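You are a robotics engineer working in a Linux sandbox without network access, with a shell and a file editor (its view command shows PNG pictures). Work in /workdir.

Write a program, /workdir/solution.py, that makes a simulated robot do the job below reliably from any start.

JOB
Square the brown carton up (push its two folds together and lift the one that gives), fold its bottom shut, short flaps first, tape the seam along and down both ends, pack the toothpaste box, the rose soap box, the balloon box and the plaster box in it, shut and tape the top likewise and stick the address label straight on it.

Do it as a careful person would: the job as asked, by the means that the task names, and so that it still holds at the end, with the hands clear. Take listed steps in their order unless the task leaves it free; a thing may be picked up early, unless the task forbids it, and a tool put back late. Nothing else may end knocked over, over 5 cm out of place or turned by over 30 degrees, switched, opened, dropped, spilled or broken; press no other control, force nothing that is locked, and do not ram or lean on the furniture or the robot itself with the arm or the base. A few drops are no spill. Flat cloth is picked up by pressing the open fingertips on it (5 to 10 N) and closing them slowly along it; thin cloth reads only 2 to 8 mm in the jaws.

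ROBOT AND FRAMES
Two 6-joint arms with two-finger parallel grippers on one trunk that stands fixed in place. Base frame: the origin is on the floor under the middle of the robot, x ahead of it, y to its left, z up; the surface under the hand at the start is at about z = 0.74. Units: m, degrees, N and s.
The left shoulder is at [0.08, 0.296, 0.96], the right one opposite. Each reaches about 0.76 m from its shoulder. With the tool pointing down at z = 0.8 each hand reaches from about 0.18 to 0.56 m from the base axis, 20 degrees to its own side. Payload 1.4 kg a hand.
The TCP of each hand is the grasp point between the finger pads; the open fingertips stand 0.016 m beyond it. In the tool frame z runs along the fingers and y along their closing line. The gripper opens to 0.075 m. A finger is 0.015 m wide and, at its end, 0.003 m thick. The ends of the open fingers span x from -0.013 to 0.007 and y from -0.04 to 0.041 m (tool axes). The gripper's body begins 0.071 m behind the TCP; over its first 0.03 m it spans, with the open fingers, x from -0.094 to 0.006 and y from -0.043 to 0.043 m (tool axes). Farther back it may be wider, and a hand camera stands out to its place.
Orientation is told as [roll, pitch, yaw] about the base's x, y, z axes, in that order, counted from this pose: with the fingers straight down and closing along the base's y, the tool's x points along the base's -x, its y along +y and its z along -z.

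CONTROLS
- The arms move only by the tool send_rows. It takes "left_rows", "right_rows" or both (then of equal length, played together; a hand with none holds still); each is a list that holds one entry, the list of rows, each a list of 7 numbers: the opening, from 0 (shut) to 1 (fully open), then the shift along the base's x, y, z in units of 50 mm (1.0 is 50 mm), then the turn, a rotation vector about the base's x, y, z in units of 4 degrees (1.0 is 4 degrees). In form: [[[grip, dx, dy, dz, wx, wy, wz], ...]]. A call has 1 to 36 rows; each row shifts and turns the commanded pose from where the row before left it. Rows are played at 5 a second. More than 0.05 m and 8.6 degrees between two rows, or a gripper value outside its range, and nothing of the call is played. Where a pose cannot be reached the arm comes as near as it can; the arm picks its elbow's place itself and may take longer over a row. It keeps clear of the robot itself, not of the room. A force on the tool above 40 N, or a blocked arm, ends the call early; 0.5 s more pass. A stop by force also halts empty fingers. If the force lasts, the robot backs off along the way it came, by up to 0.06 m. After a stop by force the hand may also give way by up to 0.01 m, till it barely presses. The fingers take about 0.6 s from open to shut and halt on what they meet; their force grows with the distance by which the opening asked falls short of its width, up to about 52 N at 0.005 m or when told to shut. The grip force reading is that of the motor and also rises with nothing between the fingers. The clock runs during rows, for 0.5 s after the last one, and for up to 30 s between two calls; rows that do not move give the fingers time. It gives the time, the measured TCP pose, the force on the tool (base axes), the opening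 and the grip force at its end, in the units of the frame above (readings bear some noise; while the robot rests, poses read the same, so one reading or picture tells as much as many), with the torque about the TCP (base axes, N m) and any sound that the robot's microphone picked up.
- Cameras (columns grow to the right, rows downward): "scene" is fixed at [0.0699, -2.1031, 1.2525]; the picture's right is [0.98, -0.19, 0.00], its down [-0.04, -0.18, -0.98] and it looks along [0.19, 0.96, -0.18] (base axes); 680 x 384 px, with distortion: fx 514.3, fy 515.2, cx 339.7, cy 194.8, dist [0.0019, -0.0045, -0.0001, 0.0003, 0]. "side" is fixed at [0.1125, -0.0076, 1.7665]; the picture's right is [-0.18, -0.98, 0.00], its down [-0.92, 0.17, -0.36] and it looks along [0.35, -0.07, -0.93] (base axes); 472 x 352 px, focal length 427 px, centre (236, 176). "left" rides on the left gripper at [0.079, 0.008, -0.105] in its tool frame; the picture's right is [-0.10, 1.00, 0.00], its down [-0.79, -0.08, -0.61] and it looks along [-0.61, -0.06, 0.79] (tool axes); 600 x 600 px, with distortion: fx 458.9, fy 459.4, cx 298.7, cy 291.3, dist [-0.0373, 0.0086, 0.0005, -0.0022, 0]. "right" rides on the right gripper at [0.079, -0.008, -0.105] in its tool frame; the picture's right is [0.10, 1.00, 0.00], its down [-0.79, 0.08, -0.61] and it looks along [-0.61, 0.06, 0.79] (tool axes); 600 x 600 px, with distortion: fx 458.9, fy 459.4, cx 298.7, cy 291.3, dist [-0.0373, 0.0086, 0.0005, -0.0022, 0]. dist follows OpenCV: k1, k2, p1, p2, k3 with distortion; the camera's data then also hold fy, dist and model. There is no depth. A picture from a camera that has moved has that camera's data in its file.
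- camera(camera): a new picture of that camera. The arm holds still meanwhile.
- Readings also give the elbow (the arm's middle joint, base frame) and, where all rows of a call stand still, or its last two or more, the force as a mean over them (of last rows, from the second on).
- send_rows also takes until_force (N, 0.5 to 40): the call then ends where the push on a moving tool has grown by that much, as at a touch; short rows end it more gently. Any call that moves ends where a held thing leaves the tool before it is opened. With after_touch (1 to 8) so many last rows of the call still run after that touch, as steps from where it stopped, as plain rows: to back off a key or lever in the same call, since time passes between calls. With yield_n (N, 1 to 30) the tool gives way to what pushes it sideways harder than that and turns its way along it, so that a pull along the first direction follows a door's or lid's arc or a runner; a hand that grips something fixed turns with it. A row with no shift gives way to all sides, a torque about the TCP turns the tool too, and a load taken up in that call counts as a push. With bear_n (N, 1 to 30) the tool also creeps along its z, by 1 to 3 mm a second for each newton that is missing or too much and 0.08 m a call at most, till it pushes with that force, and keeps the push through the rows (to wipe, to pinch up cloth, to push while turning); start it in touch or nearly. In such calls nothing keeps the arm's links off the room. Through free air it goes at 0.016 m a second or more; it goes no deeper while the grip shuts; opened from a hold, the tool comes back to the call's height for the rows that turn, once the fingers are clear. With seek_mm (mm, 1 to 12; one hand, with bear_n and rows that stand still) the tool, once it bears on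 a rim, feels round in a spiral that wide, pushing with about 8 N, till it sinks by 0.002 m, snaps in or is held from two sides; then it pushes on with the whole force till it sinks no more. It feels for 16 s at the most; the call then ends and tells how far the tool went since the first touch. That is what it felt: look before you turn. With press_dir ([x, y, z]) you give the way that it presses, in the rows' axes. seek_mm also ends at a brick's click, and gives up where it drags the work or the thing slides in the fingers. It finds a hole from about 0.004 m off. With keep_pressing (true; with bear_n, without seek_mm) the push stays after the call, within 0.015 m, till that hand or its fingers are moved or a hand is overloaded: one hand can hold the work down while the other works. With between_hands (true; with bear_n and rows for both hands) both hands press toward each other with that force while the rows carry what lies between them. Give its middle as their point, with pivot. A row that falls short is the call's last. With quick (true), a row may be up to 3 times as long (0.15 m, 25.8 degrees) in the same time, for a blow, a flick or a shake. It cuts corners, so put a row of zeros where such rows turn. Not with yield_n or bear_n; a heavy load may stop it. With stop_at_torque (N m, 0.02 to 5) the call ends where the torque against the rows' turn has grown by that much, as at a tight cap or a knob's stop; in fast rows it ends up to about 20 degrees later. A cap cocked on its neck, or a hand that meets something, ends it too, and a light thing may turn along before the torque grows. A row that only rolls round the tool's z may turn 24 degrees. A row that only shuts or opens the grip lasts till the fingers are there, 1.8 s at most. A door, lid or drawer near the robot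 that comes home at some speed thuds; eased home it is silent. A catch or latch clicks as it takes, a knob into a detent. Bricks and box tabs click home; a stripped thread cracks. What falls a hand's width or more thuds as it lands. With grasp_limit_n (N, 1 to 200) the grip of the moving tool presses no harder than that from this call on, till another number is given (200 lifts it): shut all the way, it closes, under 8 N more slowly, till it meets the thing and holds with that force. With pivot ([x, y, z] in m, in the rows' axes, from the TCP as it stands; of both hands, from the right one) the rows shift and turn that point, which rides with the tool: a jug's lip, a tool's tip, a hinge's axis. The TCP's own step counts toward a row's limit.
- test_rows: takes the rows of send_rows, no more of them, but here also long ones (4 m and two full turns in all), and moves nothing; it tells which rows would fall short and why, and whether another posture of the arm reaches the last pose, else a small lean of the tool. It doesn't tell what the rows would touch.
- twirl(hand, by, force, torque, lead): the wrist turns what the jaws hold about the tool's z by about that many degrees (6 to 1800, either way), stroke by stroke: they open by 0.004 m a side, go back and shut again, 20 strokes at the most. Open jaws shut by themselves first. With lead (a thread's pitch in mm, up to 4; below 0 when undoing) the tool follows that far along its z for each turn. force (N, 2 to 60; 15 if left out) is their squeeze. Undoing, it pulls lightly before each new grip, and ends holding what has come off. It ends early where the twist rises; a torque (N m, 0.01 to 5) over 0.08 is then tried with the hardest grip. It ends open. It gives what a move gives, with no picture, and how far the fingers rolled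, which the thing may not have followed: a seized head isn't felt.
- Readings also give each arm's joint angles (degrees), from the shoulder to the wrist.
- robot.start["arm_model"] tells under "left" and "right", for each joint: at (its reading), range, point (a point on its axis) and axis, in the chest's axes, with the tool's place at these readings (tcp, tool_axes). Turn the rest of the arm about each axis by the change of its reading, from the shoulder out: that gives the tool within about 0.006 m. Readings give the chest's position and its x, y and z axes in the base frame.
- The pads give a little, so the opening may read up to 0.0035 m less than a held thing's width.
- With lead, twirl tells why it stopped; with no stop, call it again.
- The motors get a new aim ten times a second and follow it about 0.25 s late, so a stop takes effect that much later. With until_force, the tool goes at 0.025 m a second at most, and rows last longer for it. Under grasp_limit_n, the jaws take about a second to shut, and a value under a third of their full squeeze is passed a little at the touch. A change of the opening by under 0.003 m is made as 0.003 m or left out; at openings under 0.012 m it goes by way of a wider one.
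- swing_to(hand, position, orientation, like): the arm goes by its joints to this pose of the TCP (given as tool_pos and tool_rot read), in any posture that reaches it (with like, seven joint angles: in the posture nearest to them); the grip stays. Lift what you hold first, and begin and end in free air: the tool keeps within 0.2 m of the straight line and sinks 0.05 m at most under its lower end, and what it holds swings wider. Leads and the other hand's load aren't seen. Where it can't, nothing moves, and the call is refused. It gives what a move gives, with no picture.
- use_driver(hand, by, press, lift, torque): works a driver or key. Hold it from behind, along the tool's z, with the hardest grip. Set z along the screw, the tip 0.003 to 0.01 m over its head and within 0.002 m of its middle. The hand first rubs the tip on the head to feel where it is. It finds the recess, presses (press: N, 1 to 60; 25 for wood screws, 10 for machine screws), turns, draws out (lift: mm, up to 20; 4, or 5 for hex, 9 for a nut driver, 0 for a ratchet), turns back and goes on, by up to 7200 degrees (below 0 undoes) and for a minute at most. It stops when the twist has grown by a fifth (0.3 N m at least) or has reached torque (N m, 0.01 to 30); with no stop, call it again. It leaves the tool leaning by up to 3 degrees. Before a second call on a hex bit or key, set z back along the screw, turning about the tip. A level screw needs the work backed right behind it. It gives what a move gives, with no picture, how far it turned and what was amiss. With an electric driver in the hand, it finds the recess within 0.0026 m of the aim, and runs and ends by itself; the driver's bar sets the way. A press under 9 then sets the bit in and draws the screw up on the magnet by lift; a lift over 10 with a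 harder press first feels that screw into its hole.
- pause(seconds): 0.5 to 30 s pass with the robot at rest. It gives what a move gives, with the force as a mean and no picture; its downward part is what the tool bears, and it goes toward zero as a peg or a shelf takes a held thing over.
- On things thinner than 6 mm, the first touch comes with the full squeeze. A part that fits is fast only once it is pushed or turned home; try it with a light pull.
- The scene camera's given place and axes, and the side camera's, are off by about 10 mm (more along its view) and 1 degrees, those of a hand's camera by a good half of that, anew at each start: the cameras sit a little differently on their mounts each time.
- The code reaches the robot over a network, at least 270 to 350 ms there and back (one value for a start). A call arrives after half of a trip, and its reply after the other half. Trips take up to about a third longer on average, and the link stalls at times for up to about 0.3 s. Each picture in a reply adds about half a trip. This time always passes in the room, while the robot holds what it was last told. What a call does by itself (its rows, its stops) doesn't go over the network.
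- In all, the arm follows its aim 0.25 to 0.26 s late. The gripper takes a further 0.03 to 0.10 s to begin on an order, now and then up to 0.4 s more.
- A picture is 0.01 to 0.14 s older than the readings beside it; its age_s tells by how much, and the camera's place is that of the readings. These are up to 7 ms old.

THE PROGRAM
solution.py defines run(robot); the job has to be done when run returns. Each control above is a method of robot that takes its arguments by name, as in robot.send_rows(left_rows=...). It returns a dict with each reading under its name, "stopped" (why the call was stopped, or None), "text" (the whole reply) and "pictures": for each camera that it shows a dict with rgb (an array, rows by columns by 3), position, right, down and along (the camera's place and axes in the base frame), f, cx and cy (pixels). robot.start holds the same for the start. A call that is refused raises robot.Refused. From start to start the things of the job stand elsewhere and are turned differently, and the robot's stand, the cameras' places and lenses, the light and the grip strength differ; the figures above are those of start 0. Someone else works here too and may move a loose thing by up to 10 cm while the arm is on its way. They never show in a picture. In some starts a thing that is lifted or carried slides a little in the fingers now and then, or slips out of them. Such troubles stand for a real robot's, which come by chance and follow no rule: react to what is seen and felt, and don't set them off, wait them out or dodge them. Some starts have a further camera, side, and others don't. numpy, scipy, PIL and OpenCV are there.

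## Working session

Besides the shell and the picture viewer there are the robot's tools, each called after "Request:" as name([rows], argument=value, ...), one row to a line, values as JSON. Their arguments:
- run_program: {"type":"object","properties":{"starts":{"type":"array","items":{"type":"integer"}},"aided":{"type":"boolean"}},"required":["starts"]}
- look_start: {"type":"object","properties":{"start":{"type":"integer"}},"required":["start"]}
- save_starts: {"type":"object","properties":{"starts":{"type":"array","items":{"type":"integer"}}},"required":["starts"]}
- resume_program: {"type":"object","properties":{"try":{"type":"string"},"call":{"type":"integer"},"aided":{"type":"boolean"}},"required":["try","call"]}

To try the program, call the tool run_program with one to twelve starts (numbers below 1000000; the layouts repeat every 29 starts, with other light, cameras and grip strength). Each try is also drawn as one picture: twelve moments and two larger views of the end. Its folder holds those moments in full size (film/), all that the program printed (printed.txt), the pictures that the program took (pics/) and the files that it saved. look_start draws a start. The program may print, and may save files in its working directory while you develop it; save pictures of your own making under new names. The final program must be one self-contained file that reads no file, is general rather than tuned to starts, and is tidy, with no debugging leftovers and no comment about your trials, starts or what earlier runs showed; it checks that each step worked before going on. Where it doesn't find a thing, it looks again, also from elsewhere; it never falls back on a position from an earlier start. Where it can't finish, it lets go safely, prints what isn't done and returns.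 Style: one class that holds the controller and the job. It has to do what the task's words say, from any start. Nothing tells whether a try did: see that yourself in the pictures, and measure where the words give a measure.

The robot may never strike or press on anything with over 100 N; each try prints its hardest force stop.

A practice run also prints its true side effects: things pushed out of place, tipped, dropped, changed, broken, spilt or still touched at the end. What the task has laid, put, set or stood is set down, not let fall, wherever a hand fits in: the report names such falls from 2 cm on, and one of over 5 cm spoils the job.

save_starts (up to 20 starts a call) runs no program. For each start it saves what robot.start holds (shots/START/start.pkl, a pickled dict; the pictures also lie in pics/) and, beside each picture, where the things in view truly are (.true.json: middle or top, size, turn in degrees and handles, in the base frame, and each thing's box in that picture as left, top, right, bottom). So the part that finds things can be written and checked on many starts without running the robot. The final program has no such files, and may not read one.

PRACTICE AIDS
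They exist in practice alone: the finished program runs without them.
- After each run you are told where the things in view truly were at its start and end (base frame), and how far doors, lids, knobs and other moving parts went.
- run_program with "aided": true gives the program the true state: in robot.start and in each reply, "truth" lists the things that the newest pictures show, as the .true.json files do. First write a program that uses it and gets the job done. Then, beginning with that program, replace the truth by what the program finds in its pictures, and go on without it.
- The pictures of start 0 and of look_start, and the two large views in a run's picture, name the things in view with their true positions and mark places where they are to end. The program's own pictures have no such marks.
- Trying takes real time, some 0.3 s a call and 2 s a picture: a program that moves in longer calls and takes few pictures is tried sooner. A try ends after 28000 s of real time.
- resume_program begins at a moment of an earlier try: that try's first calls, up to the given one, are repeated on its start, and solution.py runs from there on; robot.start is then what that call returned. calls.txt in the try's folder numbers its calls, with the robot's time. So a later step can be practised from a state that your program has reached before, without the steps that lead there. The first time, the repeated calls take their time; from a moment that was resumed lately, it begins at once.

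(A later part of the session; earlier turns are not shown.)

```bash
cd /workdir && cat src/p6.py src/p8.py src/run.py
```

```text
    # ---------------------------------------------------------------- shutting and taping

    def fold_flaps(self):
        """Folds the upper flaps in. The right hand bridges both short ones till the far flap leans over them."""
        self.shift(self.bench)
        K = self.carton_frame()

        def short(h, angle, push=4, lean=None, lift=0.0):
            tip, _, normal = self.flap(2 - HANDS[h], angle, np.interp(angle, (-25, 0, 90), (0.065, 0.06, 0.052)), 0.005)
            out, lean = HANDS[h] * Y, lean or np.interp(angle, (0, 60, 90, 135), (45, 42, 36, 28))
            T = tip_at(tip + (0.03, 0, lift), 0.3 * X - sin(lean) * out - cos(lean) * Z, x=out)
            return self.pushing(h, K, T, -normal * np.interp(angle, (-5, 10), (0, push)))

        def bridge(y, z):
            return K @ pose((-0.008, y, 0.049 + z)) @ turn(Y, -10) @ tip_at((0, 0, 0), sin(37) * Y - cos(37) * Z, x=Y)

        def pinch(angle, push=0, back=0.0):
            tip, along, _ = self.flap(0, angle, 0.055)
            T = tip_at(tip + 0.086 * Y, -cos(62) * along - sin(62) * Y, x=Y) @ pose(-back * Z)
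            return self.pushing('left', K, T, -push * (Z + 0.3 * X))

        def near(angle, y, radius=0.07, push=None, lift=0.0):
            tip, _, normal = self.flap(2, angle, radius, 0.004)
            push = np.interp(angle, (-5, 10, 90), (0, 0.3, 0.42)) / radius if push is None else push
            return self.pushing('right', K, tip_at(tip + (0, y, lift), 0.3 * X + sin(33) * Y - cos(33) * Z, x=Y), -push * normal)

        def far(angle, roll, width, push=7.5, back=0):
            (tip, _, normal), (_, up, side) = self.flap(0, angle, 0.06, 0.003), self.flap(0, roll, 0)
            T = tip_at(tip + 0.086 * Y - width / 2 * side, -cos(58) * up - sin(58) * Y, x=Y)
            return self.pushing('left', K, T, -push * normal - back * X), width / JAW

        self.bring(**{h: (short(h, -25, lift=0.06), 0) for h in HANDS})
        self.confirm('carton', *HANDS)
        self.move(**{h: [short(h, a) for a in (-20, 0, 20, 40, 60, 80, 100, 115, 130)] for h in HANDS}, speed=0.012, spin=5)
        self.wait(5)
        self.note('at', 'shorts', 'flap')
        self.move([short('left', 115, 2), short('left', 102, 2, 50)],
                  [short('right', *at) for at in ((115, 2), (102, 1), (75, 0), (45, 0))]
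                  + [pose(K[:3, :3] @ (0, -0.03, 0.07)) @ short('right', 45, 0)], speed=0.012)
        self.carton.upper[1::2] = 102, 78
        self.travel('right', bridge(-0.04, 0.13))
        self.move(right=[bridge(0.03, 0.09), bridge(0.046, 0.06)])
        self.move(right=[bridge(0.046, 0.03), bridge(0.052, -0.012)], speed=0.01)
        self.note('at', 'bridge', 'flap')
        self.move([pose(K[:3, :3] @ (0, y, z)) @ short('left', 95, 0, 50) for y, z in ((0, 0.004), (0.025, 0.02), (0.08, 0.065))]
                  + [(pinch(0, back=0.07), 0.65), pinch(0)], speed=0.02)
        if not self.grip('left', 0.0035, 20):
            raise RuntimeError('the far flap was missed')
        self.move([pinch(0, 6), pinch(15, 8), pinch(32, 7), pinch(47, 7)], speed=0.008, spin=4)
        self.note('at', 'lean', 'flap')
        self.move(right=[bridge(0.035, 0.02), bridge(-0.03, 0.115), near(-22, 0, lift=0.05), near(-22, 0.04), near(-3, 0.05)], speed=0.02)
        self.move([far(49, 42, 0.012), far(53, 20, 0.025), far(58, 5, 0.032)], near(5, 0.06), speed=0.008, spin=4)
        self.move(3 * [far(58, 5, 0.032, back=1)] + [far(58, 5, 0.032)],
                  [near(20, 0.06), near(35, 0.06), near(50, 0.05), near(65, 0.03, 0.065), near(78, 0.01, 0.06), near(90, -0.01, 0.055, 10)],
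                  speed=0.008)
        self.note('at', 'near', 'flap')
        self.move([far(65, 0, 0.045), far(80, 0, 0.056), far(90, 0, 0.056, 16)], speed=0.008, spin=4)
        self.note('at', 'far', 'flap')
        shut = max(self.over_top(self.fingertip(h))[2] for h in HANDS) < 0.012
        self.move(right=near(90, -0.08, 0.055, 0, 0.08))
        self.move([self.straddle(0.1, 0.02, lean=55), self.straddle(0.1, 0.09, lean=45)], speed=0.015)
        self.carton.upper[:] = 53, 87, 53, 87
        self.see_carton()
        if not shut or self.carton.upper[::2].min() < 30:
            raise RuntimeError('the flaps do not shut')

    def over_top(self, point):
        """Where a point lies, counted from the middle of the shut carton's top."""
        return apply(inverse(self.carton_frame()), point) - TOP * Z

    @staticmethod
    def astride(y, z, lean, toward):
        """A hand over the seam, in the carton's frame, leaning toward a bearing."""
        back = level(toward)
        return tip_at((0, y, TOP + z), -cos(lean) * Z - sin(lean) * back, x=back)

    def straddle(self, y, z, push=0, lean=40, swing=0, roll=0, width=0.07):
        """The left hand's goal with one open finger on each long flap."""
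        T = self.astride(y, z, lean, 90 + swing) @ turn(Z, roll)
        return self.pushing('left', self.carton_frame(), T, -push * Z), width / JAW

    def gun_hand(self, y, z, pitch, push=0 * Z, trim=0 * Z):
        """The right hand's aim for the gun's roller to be over or beside the seam, with the gun pitched back from upright."""
        seat = self.held['right'].pose
        gun = aimed(trim + (0, y, TOP + z), -X, x=-sin(pitch) * Y - cos(pitch) * Z) @ pose(-ROLLER)
        return self.pushing('right', self.carton_frame(), gun @ inverse(seat), push, apply(seat, ROLLER))

    def sight_gun(self, view):
        """Finds the carton and the gun in one picture, so that the errors of the arms cancel."""
        bare = without(view, self.solid('tape gun', self.tool('right') @ self.held['right'].pose))
        if not self.still_there([bare], 'carton', 0.03):
            raise RuntimeError('the carton has been moved')
        self.spot([bare], 'carton')
        band = block(pose((0.094, -0.045, 0.029)) @ turn(Z, -10), (0.118, 0.02, 0.05))
        self.gauge('right', view, [('orange', np.array([band, *disc(np.eye(4), 0.0533, 0.051, ROLL)]))])

    def cross_arms(self):
        """Chooses the gun's pitch on the left wall and the left hand's hold on the top that keep the arms apart."""
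        def arm(h, aims, opening=None):
            true = [self.bulk(h, self.reachable(h, T), opening) for T in aims]
            read = [moved(inverse(self.bases[h]), self.body(h, self.joints(h, self.bases[h] @ self.command(h, T)), opening)) for T in aims]
            return SimpleNamespace(room=min(0.03, self.margin(h, *aims) / 400), true=np.vstack(true), read=np.vstack(read))

        def room(pair):
            gun, hold = guns[pair[0]], holds[pair[1]]
            return min(gun.room, hold.room, gap(gun.true, hold.true), gap(gun.read, hold.read) - 0.003)
        guns = {pitch: arm('right', [self.gun_hand(0.15, -0.008, pitch), self.gun_hand(0.16, -0.058, pitch - 10)]) for pitch in (78, 82, 86)}
        holds = {(y, *way): arm('left', [self.straddle(y, z, push, *way)[0] for z, push in ((0.04, 0), (0, 25))], 0.5)
                 for y, *way in grid((0, 0.025, 0.05), (30, 40, 50), (15, 30, 45, 60), (0, -20))}
        best = max(itertools.product(guns, holds), key=room)
        self.note('cross', best, room(best))
        return best

    def lay_strip(self):
        """Lays tape up the right wall, along the seam and down the left wall."""
        trim, (pitch, (y, *way)) = np.zeros(3), self.cross_arms()

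        def roll(*legs, push=0 * Z, speed=0.007, bearing_on=None):
            self.move(right=[self.gun_hand(*leg, push * (k or len(legs) == 1), trim) for k, leg in enumerate(legs)], speed=speed, spin=5)
            self.check_hold('right')
            miss = self.over_top(apply(self.tool('right') @ self.held['right'].pose, ROLLER)) - (0, *legs[-1][:2])
            trim[0] -= 0.7 * miss[0]
            if bearing_on:
                trim[bearing_on] = np.clip(miss[bearing_on], -0.025, 0.025)
            self.note('roll', legs[-1], miss)

        self.move([self.straddle(-0.03, 0.05)])
        self.move([self.straddle(-0.03, 0.035, 6), self.straddle(-0.03, 0, 15), self.straddle(-0.03, 0, 22)], speed=0.008)
        if self.over_top(self.fingertip('left'))[2] > 0.012:
            raise RuntimeError('the flaps do not lie flat')
        self.carton.upper[:] = 90
        roll((-0.17, 0.02, -3), (-0.16, -0.05, -3), speed=0.02)
        roll(*2 * [(-WALL, -0.05, -3)], push=7 * Y, bearing_on=1)
        roll((-WALL, -0.006, -3), push=7 * Y)
        roll((-0.14, -0.004, -3), (-0.13, 0.03, 0), (-0.112, 0.028, 3))
        roll(*2 * [(-0.112, 0.012, 3)], push=-8 * Z, bearing_on=2)
        roll((-0.07, 0.012, 3), push=Y - 9 * Z)
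        roll((-0.07, 0.012, 3), push=-15 * Z)
        self.move([self.straddle(-0.03, 0), self.straddle(0.02, 0.03), self.straddle(0.2, 0.06, lean=50)], speed=0.02)
        self.retire('left')
        for along, back, push in ((-0.035, 20, 14), (0, 40, 10), (0.045, 55, 8), (0.09, 68, 8)):
            roll((along, 0.012, back), push=Y - push * Z, bearing_on=2)
        roll((0.145, 0.012, 68), push=Y - 7 * Z)
        roll((0.15, -0.008, pitch))
        self.sight_gun(self.look('left', apply(self.carton_frame(), grid((-0.09, 0, 0.09), (0.05, 0.12, 0.28), (TOP, 0.12))), slope=(50, 90)))
        self.travel('left', *self.straddle(y, 0.04, 0, *way, 0.038))
        self.move([self.straddle(y, z, push, *way, 0.038) for z, push in ((0.02, 0), (0, 5), (0, 25))], speed=0.012)
        roll((0.143, -0.008, pitch))
        roll(*2 * [(WALL, -0.008, pitch)], push=-7 * Y)
        roll((WALL, -0.034, pitch - 4), push=-7 * Y)
        roll((WALL, -0.058, pitch - 10), push=-7 * Y)
        roll((0.16, -0.055, pitch - 10))
        self.move([self.straddle(y, z, 0, *way, 0.038) for z in (0, 0.04)])
        self.retire('left')
        roll((0.19, 0, 60), (0.19, 0.1, 45), speed=0.03)

    def tape_shows(self, h):
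        """Whether a picture from a hand's end of the carton shows tape on that half of the seam and down that wall."""
        K, side = self.carton_frame(), HANDS[h]
        line = [(0, side * y, TOP) for y in np.arange(0.01, 0.12, 0.02)] + [(0, side * 0.1235, TOP - z) for z in (0.012, 0.03)]
        points = apply(K, np.array(line)[:, None] + np.outer((-0.012, -0.008, 0.008, 0.012, -0.05, -0.042, 0.042, 0.05), X))
        view = self.look(h, points[:, 4:].reshape(-1, 3), slope=(35, 55), toward=bearing(-side * K[:, 1]) + np.array([-40, 40]))
        glow = np.log(sample(view.rgb, project(view, apply(inverse(view.camera), points))) + 4) @ (2, 0, -1)
        gain = np.median(glow[:, :4], 1) - np.median(glow[:, 4:], 1)
        self.note('tape', h, gain)
        return gain.min() > 0.2

    def tape_seam(self):
        for strips in range(3):
            self.see_carton()
            if self.carton.upper.min() > 80 and all(map(self.tape_shows, HANDS)):
                return
            if strips < 2:
                self.shift(self.taping, 0.02, 4.5, seen=True)
                self.take_gun('taping')
                self.travel('right', self.gun_hand(-0.19, 0.04, -3))
                self.travel('left', *self.straddle(-0.03, 0.09))
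                self.sight_gun(self.snap('left'))
                self.lay_strip()
                self.put('right', self.parking)
        raise RuntimeError('the tape does not take')

    # ---------------------------------------------------------------- the label

    def return_gun(self):
        if not close_to(self.find('tape gun', 'right', 'left'), self.gun_home, 0.02, 10):
            self.take_gun('carrying')
            self.put('right', self.gun_home)
            if not close_to(self.find('tape gun', 'right', 'left'), self.gun_home, 0.03, 15):
                raise RuntimeError('the tape gun is not back in its place')

    def stick_label(self):
        """The left hand peels the label off its feeder and lays it beside the seam, and the right hand dabs it down."""
        self.shift(self.finishing, 0.02, 10)
        self.find('label', 'left', 'right')
        spot, blocks = self.carton_frame() @ pose((-0.038, 0, TOP)), self.obstacles('label')
        nip = lambda H, back=0.0: self.places['label'] @ pose((-0.047 - back, 0, FEEDER_TOP)) @ H
        lay = lambda H, droop, z=0.0: spot @ pose((0, 0.104 * cos(droop) - 0.057, 0.104 * sin(droop) + z)) @ turn(Z, -90) @ H
        dab = lambda y, z, push=0, x=0.0: self.pushing('right', spot, tip_at((x, y, z), sin(25) * Y - cos(25) * Z, x=-Y), -push * Z)
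        H = max((turn(Y, tilt) @ turn(Z, swing) @ tip_at((0, 0, 0), X, x=side * Y)
                 for swing, tilt, side in grid((0, 15, -15, 30, -30), (30, 35, 25, 40), (1, -1))),
                key=lambda H: min(0.006, self.ease('left', [nip(H), nip(H, 0.04), lay(H, 42), lay(H, 6, 0.006)], blocks, 0.3)))
        self.bring(left=(raised(nip(H, 0.05), 0.04), 0.35))
        self.confirm('label', 'left')
        self.move([nip(H, 0.04), nip(H, 0.015)], speed=0.01)
        self.move(pose(0.7 * step(self.tool('left'), nip(H, 0.015))[0]) @ nip(H), speed=0.006)
        self.set_jaws('left', 0, grasp_limit_n=15)
        self.move(raised(nip(H), 0.06), speed=0.008)
        self.move(raised(nip(H), 0.14), speed=0.015)
        hanging = inverse(H) @ turn(Y, 42) @ pose(0.047 * X)
        self.held['left'] = SimpleNamespace(name='label', pose=hanging, width=-1, weight=0,
                                            balls=balls_at(spots([block(np.eye(4), LABEL)], 0.03), 0.015))
        self.bring(left=(lay(H, 42, 0.05), 0))
        view = self.look('right', spots([block(lay(H, 42, 0.05) @ hanging, LABEL)], 0.03))
        self.held['left'] = None
        if evidence(view, 'white', spots([block(self.tool('left') @ hanging, LABEL)], 0.015, 0.7)[None]).mean() < 0.3:
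            raise RuntimeError('the label is not in the fingers')
        self.travel('right', dab(-0.14, 0.1), 0)
        self.move([lay(H, droop) for droop in (42, 30, 20, 10, 6)], speed=0.008)
        self.move(right=dab(-0.045, 0.03))
        self.move(right=[dab(-0.045, 0), dab(-0.045, 0, 5)], speed=0.008)
        self.set_jaws('left', 0.16)
        self.move(pose(spot[:3, :3] @ (0, 0.04, 0.005)) @ lay(H, 6), speed=0.006)
        self.move(pose(spot[:3, :3] @ (0, 0.07, 0.06)) @ lay(H, 6))
        self.retire('left')
        self.labelled = True
        dabs = [dab(-0.045, 0), dab(-0.045, 0.015)]
        for x, y in ((0, 0), (0.02, 0.042), (-0.02, 0.042)):
            dabs += [dab(y, z, push, x) for z, push in ((0.015, 0), (0, 0), (0, 6), (0, 0), (0.015, 0))]
        self.move(right=dabs + [dab(0.042, 0.08)], speed=0.01)
        view = self.look('right', spots([block(spot @ turn(Z, 90), LABEL)], 0.03), slope=(60, 90))
        x, _, agreeing = fit([view], lambda x: (view.camera[None], [('white', np.array(
            [block(spot @ pose((*x[:2], 0)) @ turn(Z, 90 + x[2]), LABEL)]))]), (0.02, 0.02, 10), (40, 20, 10, 5, 3))
        self.note('stuck', x, agreeing)
        if agreeing < 20 or abs(x[2]) > 10:
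            print('The label does not lie straight on the carton.')

    # ---------------------------------------------------------------- the job

    def back_off(self, h):
        """Takes a hand a little away from whatever it touches, as far as the other arm leaves room."""
        now, others = self.tool(h), self.bulk(self.other(h))
        room = lambda T: gap(self.bulk(h, self.reachable(h, T)), others)
        ways = [raised(now @ pose(-back * Z), up) for back, up in ((0.02, 0.05), (0, 0.035), (0.03, 0), (0, 0))]
        self.go(h, [now, next(T for T in ways if room(T) >= min(0.012, room(now) - 0.001))], speed=0.015)
        self.rebase(h)

    def recover(self):
        """Backs both hands off, sets down what they still hold and takes them out of the way."""
        self.wait(1)
        for h, held in self.held.items():
            if held and not self.holds(h):
                T = self.tool(h) @ held.pose
                self.places[held.name], self.held[h] = on_table(*T[:2, 3], bearing(T[:, 0])), None
        for h in HANDS:
            if not self.held[h] and self.width(h) > 0.001:
                self.set_jaws(h, min(1.0, self.width(h) / JAW + 0.2))
            self.back_off(h)
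        self.retire(*(h for h in HANDS if not self.held[h]))
        for h, held in self.held.items():
            if held:
                self.put(h, held.origin)
                self.retire(h)

    def succeeds(self, what, action):
        try:
            action()
        except (RuntimeError, self.robot.Refused) as trouble:
            print(f'Trying to {what}: {trouble}.')
            return False
        return True

    def attempt(self, what, action):
        """Whether an action succeeds in a few tries."""
        for _ in range(4):
            if self.succeeds(what, action):
                return True
            for _ in range(3):
                if self.succeeds('get the hands clear', self.recover):
                    break
        return False

    def steps(self):
        return [('find the things', self.survey), ('make room', self.make_room),
                ('square the carton up', self.square_up), ('stand it on end', self.stand_up),
                ('fold the bottom shut', self.fold_flaps), ('tape the bottom', self.tape_seam),
                ('turn the carton over', self.turn_over),
                *((f'pack the {name}', lambda name=name: self.pack(name)) for name in BOXES),
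                ('fold the top shut', self.fold_flaps), ('tape the top', self.tape_seam),
                ('stick the label on', self.stick_label), ('put the tape gun back', self.return_gun),
                ('take the hands away', lambda: self.retire(*HANDS))]

    def work(self):
        steps = self.steps()
        while steps and self.attempt(*steps[0]):
            steps.pop(0)
        print('Not done: ' + ', '.join(what for what, _ in steps) + '.' if steps else 'The job is done.')


def run(robot):
    Packer(robot).work()
```

```bash
cd /workdir && cat src/p5.py src/p7.py
```

```text
    # ---------------------------------------------------------------- squaring the carton up

    def see_carton(self):
        return self.find('carton', 'right', 'left', least=2)

    def drag(self, goal, grips, press, opening):
        """Slides the carton to a place with both hands pressing on it; grips(h) are a hand's possible poses on it."""
        start, blocks = self.places['carton'], self.obstacles('carton')
        way = [blend(start, goal, k) for k in (0, 0.5, 1)]
        hands = {h: max(grips(h), key=lambda H: min(0.012, self.ease(h, [T @ H for T in way], blocks, opening))) for h in HANDS}
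        at = lambda h, T, push=press: self.pushing(h, np.eye(4), T @ hands[h], -push * Z)
        self.bring(**{h: (raised(at(h, start, 0), 0.08), opening) for h in HANDS})
        self.confirm('carton', *HANDS)
        self.move(**{h: raised(at(h, start, 0), 0.03) for h in HANDS}, speed=0.015)
        for h in HANDS if self.carton.lying else ():
            self.feel(h, raised(at(h, start, 0), -0.01), 4)
            hands[h] = raised(hands[h], self.tool(h)[2, 3] - (start @ hands[h])[2, 3])
        self.move(**{h: at(h, start) for h in HANDS}, speed=0.008)
        ends, leads = {h: apply(goal @ inverse(start), self.fingertip(h)) for h in HANDS}, {h: np.zeros(3) for h in HANDS}
        for _ in range(6):
            self.move(**{h: pose(leads[h]) @ at(h, goal) for h in HANDS}, speed=0.01, spin=3)
            lags = {h: (ends[h] - self.fingertip(h)) * (1, 1, 0) for h in HANDS}
            leads = {h: np.clip(leads[h] + lags[h], -0.03, 0.03) for h in HANDS}
            self.note('drag', lags)
            if max(map(length, lags.values())) < 0.003:
                break
        self.move(**{h: [at(h, goal), at(h, goal, 0), raised(at(h, goal, 0), 0.08)] for h in HANDS}, speed=0.012)
        self.places['carton'] = goal

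    def slide_flat(self):
        """Slides the flat carton to its place by the flaps that point to the robot."""
        def grips(h):
            return [pose((-0.075, HANDS[h] * y, 0.008)) @ turn(Z, yaw) @ turn(X, -HANDS[h] * roll) @ turn(Y, -pitch) @ DOWN @ pose(-TIP * Z)
                    for y, yaw, roll, pitch in grid((0.12, 0.08), (0, -25, 25), (0, 15, -15), (0, 15, 30))]
        for _ in range(4):
            if close_to(self.see_carton(), self.squaring, 0.018, 5):
                return
            self.drag(self.squaring, grips, 6, 0)
        raise RuntimeError('the flat carton does not slide')

    @staticmethod
    def at_fold(h, angle, slid=0.0, lift=0.0):
        """A shut hand at its fold when the short walls have risen by an angle; the frame is under the lower long wall."""
        if h == 'left':
            y, z, roll = 0.123 - (lift - 0.003) * cos(angle) / sin(angle) * (lift > 0), lift, -np.interp(angle, (72, 85, 108), (20, 32, 48))
        else:
            lean, depth = np.interp(angle, (0, 85, 108), (12, 18, 42)), np.interp(angle, (0, 45, 108, 150), (0.008, 0.015, 0.015, 0.004))
            y = -0.123 - 0.17 * cos(angle) - 0.0035 * sin(angle) - depth * sin(lean)
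            z, roll = 0.002 + 0.17 * sin(angle) - depth * cos(lean), 14 - lean
        return pose((-0.01, y - slid, z)) @ turn(X, roll) @ turn(Y, -15) @ DOWN @ pose(-TIP * Z)

    @staticmethod
    def slide_for(O):
        """How far the carton is to slide to the right while it opens, to come within easy reach of the right hand."""
        return max(0.05, O[1, 3] + 0.145)

    def squaring_hands(self, T):
        O = T @ pose(0.085 * Y)
        return {'left': [pose(0.012 * Y) @ O @ self.at_fold('left', 2), O @ self.at_fold('left', 108, self.slide_for(O), 0.03)],
                'right': [pose(-0.012 * Y) @ O @ self.at_fold('right', 2), O @ self.at_fold('right', 141, self.slide_for(O))]}

    def open_tube(self, strength, hold=5):
        """Pushes the folds together, lifts the right one and holds it far past square for a while, since the card springs back."""
        O, begin = self.places['carton'] @ pose(0.085 * sin(self.carton.shear) * Y), max(2.0, 90 - self.carton.shear)
        slide, floor = self.slide_for(O), {'left': 0.0, 'right': 0.002}

        def at(h, angle, push=0.0, down=0.0, slid=0.0, lift=0.0, off=0.0):
            T = pose((0, HANDS[h] * off, floor[h])) @ self.at_fold(h, angle, slid * slide, lift)
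            return self.pushing(h, O, T, (0, -HANDS[h] * push, -down))

        def rise(*angles):
            pushes = np.interp(angles, (11, 16, 22, 30, 45, 72), (strength, 0.8 * strength, 14, 10, 6, 3))
            self.move([at('left', begin, push, 3 + push / 5) for push in pushes],
                      [at('right', a, push, 0.4 * push * sin(a)) for a, push in zip(angles, pushes)], speed=0.008, spin=3)
        self.bring(**{h: (raised(at(h, begin, off=0.015), 0.06), 0) for h in HANDS})
        self.confirm('carton', *HANDS)
        self.move(**{h: raised(at(h, begin, off=0.015), 0.015) for h in HANDS})
        for h in HANDS if begin < 8 else ['left']:
            self.feel(h, raised(at(h, begin, off=0.015), -0.014), 5)
            floor[h] += self.fingertip(h)[2] - TABLE
        self.move([at('left', begin, 0, 4, off=0.005), at('left', begin, 8, 8)],
                  [at('right', begin, off=0.005), at('right', begin, 8 * cos(begin))], speed=0.008)
        self.note('at', 'closed in')
        rise(begin)
        self.note('at', 'squeezed')
        rise(*[a for a in (6, 11, 16, 22, 30, 40) if a > begin] or [begin])
        self.note('at', 'rise', 'right wall')
        if begin < 40 and length(self.fingertip('left') - self.fingertip('right')) > 0.404:
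            self.move(right=[at('right', a, 4) for a in (20, 6, begin)], speed=0.01)
            self.move(**{h: [at(h, begin, off=0.015), raised(at(h, begin, off=0.015), 0.06)] for h in HANDS})
            return
        rise(50, 60, 72)
        self.move(left=at('left', 72, 2, lift=0.03), speed=0.005)
        stages = ((75, 0.35), (85, 0.7), (95, 0.93), (108, 1))
        self.move([at('left', a, 2, 0, slid, 0.03) for a, slid in stages], [at('right', a, 2, 1, slid) for a, slid in stages],
                  speed=0.008, spin=3)
        away = at('left', 108, slid=1, lift=0.03)
        self.move(left=[pose(apply(O, (0, 0.055, 0.04)) - O[:3, 3]) @ away, pose(apply(O, (0, 0.13, 0.13)) - O[:3, 3]) @ away])
        self.move(right=[at('right', a, 0, 2, 1) for a in (120, 132, 141)], speed=0.008, spin=3)
        self.wait(hold)
        self.note('at', 'over', 'right wall')
        self.move(right=[at('right', a, slid=1) for a in (120, 100, 80, 65)], speed=0.01)
        self.move(right=raised(at('right', 65, slid=1, off=0.02), 0.06))
        self.places['carton'], self.carton.shear = O @ pose(-slide * Y), 0.0

    def square_up(self):
        for strength in (26, 30, 33):
            if self.carton.shear > 80:
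                self.slide_flat()
            self.open_tube(strength)
            self.see_carton()
            if self.carton.shear < 25:
                return
        raise RuntimeError('the carton does not open')

    def stand_up(self):
        """Takes the lying carton by its upper flap and tips it on end, drawing its far edge along the table."""
        start = self.see_carton()
        if not self.carton.lying:
            return
        shear, edge, blocks = self.carton.shear, start @ pose(0.135 * X), self.obstacles('carton')

        def way(goal, y):
            poses = []
            for angle in (-1, 0, 5, 10, 20, 30, 40, 50, 60, 70, 80, 90):
                E, pitch = blend(edge, goal @ pose(-0.088 * X), np.clip((angle - 5) / 45, 0, 1)), max(24, angle + 8)
                hinge = apply(turn(Y, max(angle, 0)), (-0.186, y - 0.085 * sin(shear), 0.004 + 0.17 * cos(shear)))
                along = cos(pitch) * X - sin(pitch) * Z
                tip = hinge - (0.06 * along if angle > 0 else (0.06 - 0.042 * angle) * X)
                poses.append(E @ tip_at(tip, cos(60) * along - sin(60) * Y, y=cross(along, Y)))
            return poses
        goals = [self.bench @ pose((x, y, 0)) for x, y in grid((0, -0.02, -0.04), (0, 0.03)) if self.bench[0, 3] + x > self.table.near + 0.095]
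        goal, y = max(itertools.product(goals, (0.03, 0.05)), key=lambda option: min(0.008, self.ease('left', way(*option), blocks, 0.6))
                      - 0.03 * length(option[0][:3, 3] - self.bench[:3, 3]))
        poses = way(goal, y)
        self.bring(left=(poses[0], 0.6))
        self.confirm('carton', 'left')
        self.move(poses[1], speed=0.015)
        if not self.grip('left', 0.0035, 15):
            raise RuntimeError('the flap of the lying carton was missed')
        self.move(poses[2:], speed=0.015, spin=5)
        self.note('at', 'stood', 'flap', 'inside')
        self.set_jaws('left', 0.4)
        self.move(raised(poses[-1] @ pose(-0.05 * Z), 0.025))
        self.places['carton'], self.carton.lying = goal, False

    def flap(self, k, angle, radius, off=0.0):
        """For an upper flap, in the carton's frame: a point at a radius, `off` its outer face; its direction; that face's normal."""
        out, (half, high) = level(90 * k), ((0.0865, 0.051), (0.1215, 0.047))[k % 2]
        along, normal = cos(angle) * Z - sin(angle) * out, cos(angle) * out + sin(angle) * Z
        return half * out + high * Z + radius * along + off * normal, along, normal

    def shift(self, goal, distance=0.012, angle=3, seen=False):
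        """Draws the standing carton to a place, unless it stands there."""
        def on_top(h):
            return [self.carton_frame(np.eye(4)) @ self.astride(HANDS[h] * y, 0, lean, HANDS[h] * (90 + swing))
                    for y, lean, swing in grid((0.07, 0.09), (35, 42, 28), (0, 15, 30))]
        for tries in range(4):
            start = self.see_carton() if tries or not seen else self.places['carton']
            if close_to(start, goal, distance * (1 + tries / 4), angle * (1 + tries / 4)):
                return
            if self.carton.upper[2] > 30:
                self.drag(goal, on_top, 9, 0.93)
            else:
                self.draw_by_flap(goal)
        raise RuntimeError('the carton cannot be put in its place')

    def draw_by_flap(self, goal):
        way = [self.carton_frame(blend(self.places['carton'], goal, k)) for k in (0, 0.33, 0.67, 1)]
        (tip, along, _), blocks = self.flap(2, self.carton.upper[2], 0.05), self.obstacles('carton')
        options = [(h, tip_at(tip + (0.085 * sin(self.carton.shear) + 0.02 * HANDS[h]) * Y,
                              -cos(lean) * along - HANDS[h] * sin(lean) * Y, x=HANDS[h] * Y))
                   for h in ('right', 'left') for lean in (30, 40, 20, 50)]
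        h, H = max(options, key=lambda option: min(0.008, self.ease(option[0], [K @ option[1] for K in way], blocks, 0.7)))
        self.bring(**{h: (way[0] @ H @ pose(-0.06 * Z), 0.7)})
        self.confirm('carton', h)
        self.go(h, way[0] @ H, speed=0.015)
        if self.grip(h, 0.0035, 15):
            self.go(h, [K @ H for K in way[1:]], speed=0.012, spin=3)
            self.places['carton'] = goal
        self.set_jaws(h, 0.6)
        self.go(h, self.aim[h] @ pose(-0.06 * Z))

    # ---------------------------------------------------------------- turning over and packing

    @staticmethod
    def at_ends(T, height, angle, tilt=0, off=0.0):
        """The hands on the short walls of the carton, over T and turned over by an angle: the left is the crank, the right the pivot."""
        K = raised(T, height) @ turn(X, tilt) @ turn(Y, angle)
        crank, pivot = K @ tip_at((0, 0.1235 + off, -0.018), -Y, x=X) @ turn(Z, -10), apply(K, (0, -0.1235 - off, -0.018))
        return {'left': turn(T[:3, 0], 7 - tilt, apply(crank, TIP * Z) + 0.03 * Z) @ crank,
                'right': tip_at(pivot, T[:3, :3] @ (cos(10) * level(50) - sin(10) * Z), x=-T[:3, 0])}

    def landing_hands(self, T):
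        return {h: [self.at_ends(T, height, 180, off=off)[h] for height, off in ((0.0525, 0), (0.0525, 0.02), (0.2, 0.05))] for h in HANDS}

    def turn_over(self):
        """Lifts the carton between both hands, turns it about its long axis and sets it down on its taped bottom."""
        start = self.see_carton()
        way = [(start, 0.136, 0, 0), (start, 0.156, 0, 0)]
        way += [(blend(start, self.landing, a / 180), np.interp(a, (0, 30, 90, 150, 180), (0.175, 0.2, 0.195, 0.16, 0.12)), a, 7)
                for a in range(0, 181, 15)]
        way += [(self.landing, 0.0775, 180, 0), (self.landing, 0.0525, 180, 0)]

        def goals(stages, push=0, off=0.0):
            return {h: [(self.pushing(h, np.eye(4), self.at_ends(*stage, off)[h], push * (Z / 30 - HANDS[h] * stage[0][:3, 1])), 0.9 * (h == 'left'))
                        for stage in stages] for h in HANDS}
        self.bring(**{h: goal for h, (goal,) in goals([(start, 0.2, 0, 0)], off=0.04).items()})
        self.confirm('carton', *HANDS)
        self.move(**goals(way[:1], off=0.025))
        self.move(**goals(way[:1]), speed=0.006)
        self.move(**goals(way[:1], 15), speed=0.006)
        self.note('at', 'squeeze', 'inside')
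        if abs((self.fingertip('left') - self.fingertip('right')) @ start[:3, 1] - 0.247) > 0.015:
            raise RuntimeError('the carton is not between the hands')
        self.move(**goals(way[1:3], 15), speed=0.01, spin=5)
        self.move(**goals(way[3:-2], 15), speed=0.015, spin=6)
        self.move(**goals(way[-2:-1], 15), speed=0.01)
        self.move(**goals(way[-1:], 15), speed=0.004)
        self.note('at', 'down', 'inside')
        self.places['carton'], self.carton.shear = self.landing, self.carton.shear * -1
        self.carton.upper, self.carton.lower = np.zeros(4), np.full(4, 90.0)
        self.move(**goals(way[-1:]), speed=0.008)
        self.move(**goals(way[-1:], off=0.02), speed=0.008)
        self.move(**goals([(self.landing, 0.2, 180, 0)], off=0.05))
        self.see_carton()

    def seat(self, name, h, H):
        """The best way to set a box, held like this, in its place in the carton: how easy it is, and the box's pose."""
        (x, y, z), (long, wide, high), K = SEATS[name], self.sizes[name], self.carton_frame()
        walls, options = self.solid('carton'), []
        for way, roll, nod in grid((90, -90), (0, 7, 14), (0, -10, 10, -20, 20)):
            middle = (x, y, z - 0.044 + (high + wide * sin(roll) + long * abs(sin(nod))) / 2)
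            T = K @ pose(middle) @ turn(Y, -roll * np.sign(x)) @ turn(Z, way) @ turn(Y, nod) @ pose(-high / 2 * Z)
            if self.margin(h, T @ H, raised(T @ H, 0.12)) > 0:
                ease = self.ease(h, [T @ H, raised(T @ H, 0.04)], walls, (wide + 0.01) / JAW)
                options.append((min(ease, 0.01) - 0.0002 * abs(nod) - 0.0001 * roll, T))
        return max(options, key=lambda option: option[0], default=(-1, None))

    def pack(self, name):
        if name not in self.packed:
            self.shift(self.packing)
            opening = self.box_opening(name)

            def plan():
                picks = [(self.pick_ease(h, name, H, opening), h, H) for h in HANDS for H in self.box_grips(name)]
                rated = [(min(ease + 0.004, self.seat(name, h, H)[0]), h, H) for ease, h, H in picks if ease > -0.005]
                if not rated:
                    raise RuntimeError(f'the {name} is out of reach')
                return *max(rated, key=lambda entry: entry[0])[1:], opening
            h = self.take_box(name, plan)
            self.gauge(h, self.snap(h), self.parts(name, np.eye(4)))
            T = self.seat(name, h, inverse(self.held[h].pose))[1]
            if T is None:
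                raise RuntimeError(f'the {name} has turned in the fingers')
            self.put(h, T, TABLE + 0.205 - T[2, 3], 'carton')
            self.packed[name] = self.places.pop(name)
        inside = np.array([block(self.carton_frame(), (0.16, 0.23, 0.09))])
        views = []
        for h in HANDS:
            views.append(self.look(h, spots(self.solid(name, self.packed[name]), 0.03), views, (70, 90)))
            if (views[-1].masks[BOXES[name][0]] & covered(views[-1], inside)).sum() > 300:
                return
        self.places[name] = on_table(*self.packed.pop(name)[:2, 3], 0)
        raise RuntimeError(f'the {name} is not in the carton')
```

```bash
cd /workdir && cat src/p1.py && cat src/dev.py && cat tmp/ed.py && cat rs.py && cat sh.py
```

```text
# -------------------------------------------------------------------- pictures

CUBE_EDGES = [np.roll([[a, b, -0.5], [a, b, 0.5]], k, 1) for k in range(3) for a in (-0.5, 0.5) for b in (-0.5, 0.5)]
RAYS = grid(*2 * [np.linspace(-0.63, 0.63, 70)], [1])


def chroma(rgb):
    logs = np.log(rgb + 4)
    return logs[..., ::2] - logs[..., 1:2]


def develop(picture):
    """A picture with a mask for each colour; the green table sets its white balance."""
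    rgb = cv2.GaussianBlur(np.asarray(picture['rgb'], np.float32), (0, 0), 0.7)
    c, light = chroma(cv2.GaussianBlur(rgb, (0, 0), 0.8)), rgb.max(-1)
    table = c[(np.abs(c.sum(-1) + 0.26) < 0.13) & (np.abs(c[..., 0] - c[..., 1]) < 0.16) & (light > 90)]
    c -= (np.median(table[::7], 0) if len(table) > 8000 else (-0.1, -0.12)) + np.array([0.12, 0.08])
    hue, strength = np.degrees(np.arctan2(c[..., 1], c[..., 0])), length(c)
    masks = {name: (np.abs(wrap(hue - mid)) < spread) & (low < strength) & (strength < high)
             & (light > (150 if name == 'white' else 55)) for name, (mid, spread, low, high) in COLOURS.items()}
    shade = (np.abs(hue + 72) < 8) & (strength > 0.5) & (55 < light) & (light < 110)
    masks.update(brown=masks['brown'] | shade, yellow=masks['yellow'] & ~shade)
    masks['green'] &= cv2.dilate(np.uint8(masks['teal']), np.ones((9, 9))) == 0
    masks['dark'] = (light < 55) | (light < 95) & (strength < 0.45) & ~(masks['green'] & (light > 70))
    axes = Rotation.from_matrix(np.column_stack([picture[k] for k in ('right', 'down', 'along')])).as_matrix()
    return SimpleNamespace(rgb=rgb, masks=masks, camera=pose(picture['position'], axes),
                           f=np.array([picture['f'], picture.get('fy', picture['f'])]),
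                           centre=np.array([picture['cx'], picture['cy']]), dist=picture.get('dist', np.zeros(5)))


def project(view, points):
    """Pixels of points given in the camera's frame; outside the picture for points that it cannot show."""
    xy = points[..., :2] / np.maximum(points[..., 2:], 1e-3)
    x, y = xy[..., :1], xy[..., 1:]
    r2, (k1, k2, p1, p2, k3) = x * x + y * y, view.dist
    bent = xy * (1 + r2 * (k1 + r2 * (k2 + r2 * k3)) + 2 * (p1 * y + p2 * x)) + r2 * (p2, p1)
    return np.where(r2 < 1.2, bent * view.f + view.centre, -99).astype(np.float32)


def sample(image, pixels, outside=0):
    """The image at a table of pixels."""
    return cv2.remap(image.astype(np.float32, copy=False), pixels, None, cv2.INTER_LINEAR, borderValue=(outside,) * 3)


def unclear(view, colour):
    """Where a picture does not tell whether a thing of this colour ends: on the dark robot and on the thing's other parts."""
    masks, others = view.masks, {'brown': 'dark', 'orange': 'blue', 'white': 'robot'}
    return masks['robot' if colour in ('white', 'black') else 'dark'] | masks[others.get(colour, 'white')]


def evidence(view, colour, points):
    """For a table of points in the base frame: 1 where the picture shows the colour, -1 where it shows the bare table."""
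    return sample(1.0 * view.masks[colour] - view.masks['green'], project(view, apply(inverse(view.camera), points)))


def covered(view, blocks):
    """The part of a picture that these blocks take up, generously."""
    cover = np.zeros(view.rgb.shape[:2], np.uint8)
    for B in inverse(view.camera) @ blocks:
        pixels = project(view, spots([B], 0.02))
        pixels = pixels[(pixels != -99).all(1)].astype(np.int32)
        if len(pixels):
            cv2.fillConvexPoly(cover, cv2.convexHull(pixels), 1)
    return cv2.dilate(cover, np.ones((9, 9))) > 0


def without(view, blocks):
    """A view in which these blocks count as dark, so that their colours are not taken for another thing's."""
    cover = covered(view, blocks)
    masks = {name: mask | cover if name == 'dark' else mask & ~cover for name, mask in view.masks.items()}
    return changed(view, masks=masks)


def hidden(rays, blocks, reach=np.inf):
    """Which rays from the origin meet a block within `reach` times their length."""
    into = inverse(blocks)
    along = np.einsum('kij,nj->nki', into[:, :3, :3], rays) + 1e-12
    ends = (np.array([-0.5, 0.5])[:, None, None, None] - into[:, :3, 3]) / along
    return (np.maximum(ends.min(0).max(-1), 0) < np.minimum(ends.max(0).min(-1), reach)).any(1)


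def placed(blocks, index, places):
    return np.einsum('nij,nj->ni', blocks[index, :3, :3], places) + blocks[index, :3, 3]


def edges(view, blocks, colour, radius):
    """Matches the outline of blocks (in the camera's frame) with the border of a colour, within `radius` pixels.

    Returns for each match the block, the place on it, and the normal of the plane of sight that it should lie in.
    """
    outline = []
    for i, (B, eye) in enumerate(zip(blocks, inverse(blocks)[:, :3, 3])):
        for ends in CUBE_EDGES:
            if (ends.sum(0) * eye > 0.5).sum() == 1:
                a, b = apply(B, ends)
                normal, n = unit(cross(a, b)), int(length(b - a) / 0.006 + 0.4)
                normal *= -np.sign(normal @ B[:3, 3])
                outline += [(i, *(ends[0] + (k + 0.5) / n * (ends[1] - ends[0])), *normal) for k in range(n)]
    outline = np.reshape(outline, (-1, 7))
    rays = placed(blocks, outline[:, 0].astype(int), outline[:, 1:4])
    rays /= length(rays)[:, None]
    keep = (project(view, rays) > 0).all(1) & ~hidden(rays + 2 * outline[:, 4:] / view.f[0], blocks)
    index, places, out, rays = outline[keep, 0].astype(int), outline[keep, 1:4], outline[keep, 4:], rays[keep]
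    if not keep.any():
        return index, places, out
    steps = np.arange(-radius - 4, radius + 5)
    pixels = project(view, rays[:, None] + steps[:, None] * out[:, None] / view.f[0])
    own, other = sample(view.masks[colour], pixels), 1 - sample(view.masks[colour] | unclear(view, colour), pixels, 1)
    border = np.min([own[:, :-8], own[:, 1:-7], other[:, 7:-1], other[:, 8:]], 0) > 0.7
    first, rows = np.argmin(np.where(border, np.abs(steps[4:-4]), 1e3), 1), np.arange(len(index))[:, None]
    middle = np.clip(first + own[rows, first[:, None] + np.arange(9)].sum(1).astype(int), 3, len(steps) - 4)
    across = sample(view.rgb, pixels)[rows, middle[:, None] + np.arange(-3, 4)]
    across -= across[:, -1:]
    share = np.einsum('nkc,nc->nk', across, across[:, 0]) / (length(across[:, :1]) ** 2 + 1e-6)
    offset, keep = steps[middle] - 3.5 + np.clip(share, 0, 1).sum(1), border.any(1)
    return index[keep], places[keep], (out - offset[:, None] / view.f[0] * rays)[keep]


def fit(views, model, spread, radii, start=()):
    """Fits model(x), which gives the cameras' poses and a list of (colour, blocks), to the colour borders in the views.

    x is expected within `spread` of zero; `start` is a guess at its first entries. Returns x, its uncertainty and the
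    number of matches that agree with it.
    """
    spread = np.asarray(spread, float)
    x, nudges = np.r_[start, np.zeros(len(spread) - len(start))] / spread, 1e-3 * np.eye(len(spread))

    def misses(x):
        cameras, parts = model(x * spread)
        cameras, rows = inverse(cameras), [np.zeros(0)]
        for i, j, (index, places, normals) in matches:
            points = apply(cameras[i], placed(parts[j][1], index, places))
            rows.append(views[i].f[0] * (points * normals).sum(1) / length(points))
        return np.concatenate(rows)

    for radius in radii:
        cameras, parts = model(x * spread)
        matches = [(i, j, edges(view, inverse(cameras[i]) @ blocks, colour, radius))
                   for i, view in enumerate(views) for j, (colour, blocks) in enumerate(parts)]
        matches = [match for match in matches if len(match[2][0])]
        miss, change, scale = misses(x), np.zeros(len(x)), radius / 4
        slopes = np.column_stack([(misses(x + nudge) - miss) / 1e-3 for nudge in nudges])
        for _ in range(8):
            weights = 1 / (scale ** 2 + (miss + slopes @ change) ** 2) / 9
            doubt = inverse(slopes.T * weights @ slopes + np.eye(len(x)))
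            change = -doubt @ (slopes.T * weights @ miss + x)
        x += change
    return x * spread, np.sqrt(np.diag(doubt)) * spread, (np.abs(miss + slopes @ change) < 1.5).sum()




import re, pickle, time, traceback, sys
RESUME=''
np.set_printoptions(suppress=True,linewidth=170,precision=1)
def mm(v): return np.round(np.array(v)*1000).astype(int)
TN={'carton':'brown carton right wall','label':'address label','tape gun':'blue tape gun'}
class Tap:
    Refused=None
    def __init__(s,robot): s.r=robot; s.start=robot.start; s.Refused=robot.Refused; s.n=0; s.truth={}; s.fresh=[]; s.note(robot.start,'start',{})
    def note(s,rep,name,kw):
        if rep.get('truth') is not None and rep.get('pictures'):
            for t in rep['truth']: s.truth[t['name']]=t
            s.fresh=[t['name'] for t in rep['truth']]
        r=dict(rep); r['pictures']={k:{a:b for a,b in p.items() if a!='rgb'} for k,p in (rep.get('pictures') or {}).items()}
        with open('replies.pkl','ab') as f: pickle.dump((s.n,name,kw,r),f)
    def __getattr__(s,name):
        def call(**kw):
            rep=getattr(s.r,name)(**kw); s.n+=1; s.note(rep,name,kw)
            if name=='send_rows':
                if rep['stopped'] and 'as much as was asked' not in rep['stopped']: print(f"   STOP #{s.n}",rep['stopped'][:120])
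                for l in rep['text'].split('\n'):
                    if l and not re.match(r"(heard|stops so|clock|left_|right_|chest|left joints|right joints|stopped)",l): print(f"   >> #{s.n}",l[:160])
            return rep
        return call
class Dev(Packer):
    verbose=False
    def __init__(s,robot):
        super().__init__(robot if 'plain' in vars(type(robot)) else Tap(robot)); s.stage=0
        if RESUME and robot.start['clock']>1:
            st,n,truth=pickle.loads(bytes.fromhex(RESUME)); s.__dict__.update(st); s.robot.n=n; s.robot.truth=truth
    def save(s):
        with open('state.pkl','ab') as f: pickle.dump(({k:v for k,v in s.__dict__.items() if k not in ('robot','reading','views')},s.robot.n,s.robot.truth),f)
    def play(s,paths,**kw):
        for h,P in paths.items():
            m,T=min(((s.margin(h,T),T) for T,_ in P),key=lambda a:a[0])
            if m<-4: print(f"   !! #{s.robot.n} reach {h} {m:.0f}",mm(T[:3,3]),np.round(s.joints(h,T)).astype(int))
        ok=super().play(paths,**kw); s.save(); return ok
    def true_place(s,name):
        T=s.robot.truth
        if name=='carton':
            for pair,k in ((('left wall','right wall'),90),(('front top flap','back top flap'),0),(('front bottom flap','back bottom flap'),0)):
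                P=[T['brown carton '+w] for w in pair if 'brown carton '+w in s.robot.fresh]
                if len(P)==2 and (k or abs(P[0]['now']-P[1]['now'])<2):
                    a,b=[np.array(t['centre']) for t in P]; return on_table(*((a+b)/2)[:2],wrap(bearing(a-b)-k,180))
            return None
        t=T.get(TN.get(name,name))
        if t and t['name'] in s.robot.fresh: return on_table(*t['centre'][:2],t['yaw']+90*(name=='label'))
    def err(s,name,T=None):
        T=s.places[name] if T is None else T; P=s.true_place(name)
        return '?' if P is None else f"{mm(T[:2,3]-P[:2,3])}{wrap(bearing(T[:,0])-bearing(P[:,0]),180):.1f}"
    def gun_true(s):
        if 'blue tape gun' not in s.robot.fresh: return None
        P=s.tool('right')@s.held['right'].pose; t=s.robot.truth['blue tape gun']; v=np.array(t['handles'][0])-t['centre']
        def res(w):
            R=Rotation.from_rotvec(w).as_matrix()@P[:3,:3]; x=R[:,0]
            return np.r_[(R@[-.0934,-.0175,0]-v)/.0006,(np.degrees(np.arccos(R[2,2]))-t.get('tilt',0))/.3,wrap(bearing(x)-t['yaw'])/(.3/max(np.hypot(*x[:2]),.02)),w*3]
        w=least_squares(res,np.zeros(3)).x; return pose(t['centre'],Rotation.from_rotvec(w).as_matrix()@P[:3,:3])@pose(-.029*Z)
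    def true_roller(s):
        if not s.robot.truth: return ''
        s.peek(); G=s.gun_true(); P=s.true_place('carton'); P=s.lastP=getattr(s,'lastP',None) if P is None else P
        if G is None or P is None: return '?'
        return f"{mm(apply(inverse(s.carton_frame(P)),apply(G,ROLLER))-TOP*Z)} C{s.err('carton')}"
    def note(s,name,*a):
        if not s.verbose: return
        n=f'#{s.robot.n}'
        if name=='calibration': print('  cal',a[1],[s.offsets[h] for h in HANDS])
        elif name=='roll': print('  ',n,'roll',mm(a[0][:2]),'miss',mm(a[1]),np.round(s.force('right')).astype(int),*re.findall('heard: (.*)',s.reading['text']),'true',s.true_roller())
        elif name=='gauge': print('  ',n,'gauge',mm(a[0][:3]),a[0][3:],'sd',a[1][:3]*1000,a[1][3:],a[2])
        elif name=='confirm': print('  ',n,'confirm',a[0],'%.2f'%a[1],a[2],mm(a[3][0][:2]),'%.1f'%a[3][1][2])
        elif name=='drag': print('  ',n,'drag',*[mm(v[:2]) for v in a[0].values()])
        elif name=='cross': print('  ',n,'cross',a[0][0],np.array(a[0][1])*(1000,1,1,1),mm(a[1]))
        elif name=='tape': print('  ',n,'tape',a[0],np.round(a[1]*100).astype(int))
        elif name=='stuck': print('  ',n,'label',mm(a[0][:2]),a[0][2],a[1])
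        elif name=='at': print('  ',n,a[0],s.at('left'),s.at('right'),(s.peek(),s.brief(*a[1:]))[1] if s.robot.truth and a[1:] else '')
        elif s.stage: print('  ',n,name,mm(a[0][:2,3]),'%.0f'%bearing(a[0][:,0]),'err',s.err(name,a[0]),'sd %.1f %.1f n %d ev %.2f'%(a[1][:2].max()*1000,a[1][2],a[2],a[3])) if name not in BOXES else 0
    def see_carton(s):
        T=super().see_carton()
        if s.verbose: print('     form %.0f'%s.carton.shear,np.round(s.carton.upper).astype(int),s.brief('flap','right wall') if s.robot.truth else '')
        return T
    def recover(s):
        e=sys.last_trouble
        if e: print('    ','<'.join(f'{f.name}:{f.lineno}' for f in traceback.extract_tb(e.__traceback__)[:0:-1][:5]),f'#{s.robot.n}')
        s.peek('side','scene'); super().recover()
    def drive(s,last=99,tries=True):
        out=sys.stdout; sys.stdout=open('log.txt','w',buffering=1); s.verbose=True; steps=s.steps(); end='done'
        def guarded(act):
            try: act()
            except Exception as e:
                sys.last_trouble=e
                if not tries: raise ValueError(str(e))
                raise
        try:
            while s.stage<min(len(steps),last+1):
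                what,act=steps[s.stage]; s.save(); print(f"== {s.stage} {what} #{s.robot.n} t{s.reading['clock']:.0f}")
                if not s.attempt(what,lambda: guarded(act)): end='gave up: '+what; break
                if s.stage==0: print('  ',mm(list(vars(s.table).values())),*[n[:4] for n in s.places])
                s.stage+=1
            s.save()
        except Exception: end=f'crash in {what} #{s.robot.n}'; traceback.print_exc(file=sys.stdout); s.peek('side','scene')
        print(end); sys.stdout=out; print(end)
    def brief(s,*keys):
        o=[]
        for n in sorted(s.robot.fresh):
            t=s.robot.truth[n]
            if any(k in n for k in keys):
                m=''.join(w[0] for w in n.split()[2:]) if 'carton' in n else n.split()[-2]
                o.append(f"{m}:{t['now']:.0f}" if 'now' in t else f"{m or 'C'}:{mm(t.get('centre',t.get('top')))}y{t.get('yaw'):.0f}t{t.get('tilt')}")
        return ' '.join(o)
    def peek(s,*cs):
        for c in cs or ('side',):
            if c in s.robot.start['pictures'] or s.robot.start['clock']>1: s.robot.camera(camera=c)
    def at(s,h): return f"{h[0]} tip{mm(s.fingertip(h))} F{np.round(s.force(h)).astype(int)} w{s.width(h)*1000:.0f}"
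def sub(f,*pairs):
    s=open('/workdir/'+f).read()
    for a,b in zip(pairs[::2],pairs[1::2]):
        assert s.count(a)==1,(f,a,s.count(a)); s=s.replace(a,b)
    open('/workdir/'+f,'w').write(s)
def between(f,a,b,new):
    s=open('/workdir/'+f).read(); i=s.index(a); j=s.index(b,i) if b else len(s); open('/workdir/'+f,'w').write(s[:i]+new+s[j:])
#!/usr/bin/env python3
# ./rs.py TRY CALL : after mk.sh, embeds the Dev state of that moment in solution.py
import sys,pickle
tr,call=sys.argv[1],int(sys.argv[2]); best=None
with open(f'/workdir/runs/{tr}/state.pkl','rb') as f:
    try:
        while True:
            st=pickle.load(f)
            if st[1]<=call: best=st
    except EOFError: pass
best=(best[0],call,best[2]); best[0].pop('stage',None) if len(sys.argv)>3 else None
if len(sys.argv)>3: best[0]['stage']=int(sys.argv[3])
s=open('/workdir/solution.py').read().replace("RESUME=''","RESUME='%s'"%pickle.dumps(best).hex()); open('/workdir/solution.py','w').write(s); print('stage',best[0]['stage'])
#!/usr/bin/env python3
# ./sh.py NNN : terse log of all starts of a run
import sys,glob,re
for d in sorted(glob.glob(f'/workdir/runs/{sys.argv[1]}*')):
    try: L=open(d+'/log.txt').read().split('\n')
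    except OSError: print('---',d,'no log'); continue
    print('---',d.split('/')[-1],end=' '); snd=''
    for l in L:
        if l.startswith('=='): print((f'[{snd}]' if snd else '')+re.sub(r'== (\d+) .* (#\d+).*',r'\1\2',l),end=' '); snd=''
        elif ' roll ' in l: m=l.split(' true')[0]; snd+=''.join(w[0] for w in re.findall('rip|snap|thud',m)) + '.'
        elif ' tape left' in l or ' tape right' in l: print('T'+str(min(map(int,re.findall(r'-?\d+',l.split('[')[1])))),end=' ')
        elif re.search(r'Trying|STOP|>> |Error|<\w+:\d|crash|gave up|^done|label \[.*\] -?\d\.\d\d\d|straight',l): print('\n   ',l.strip()[:170],end=' ')
    print()
```

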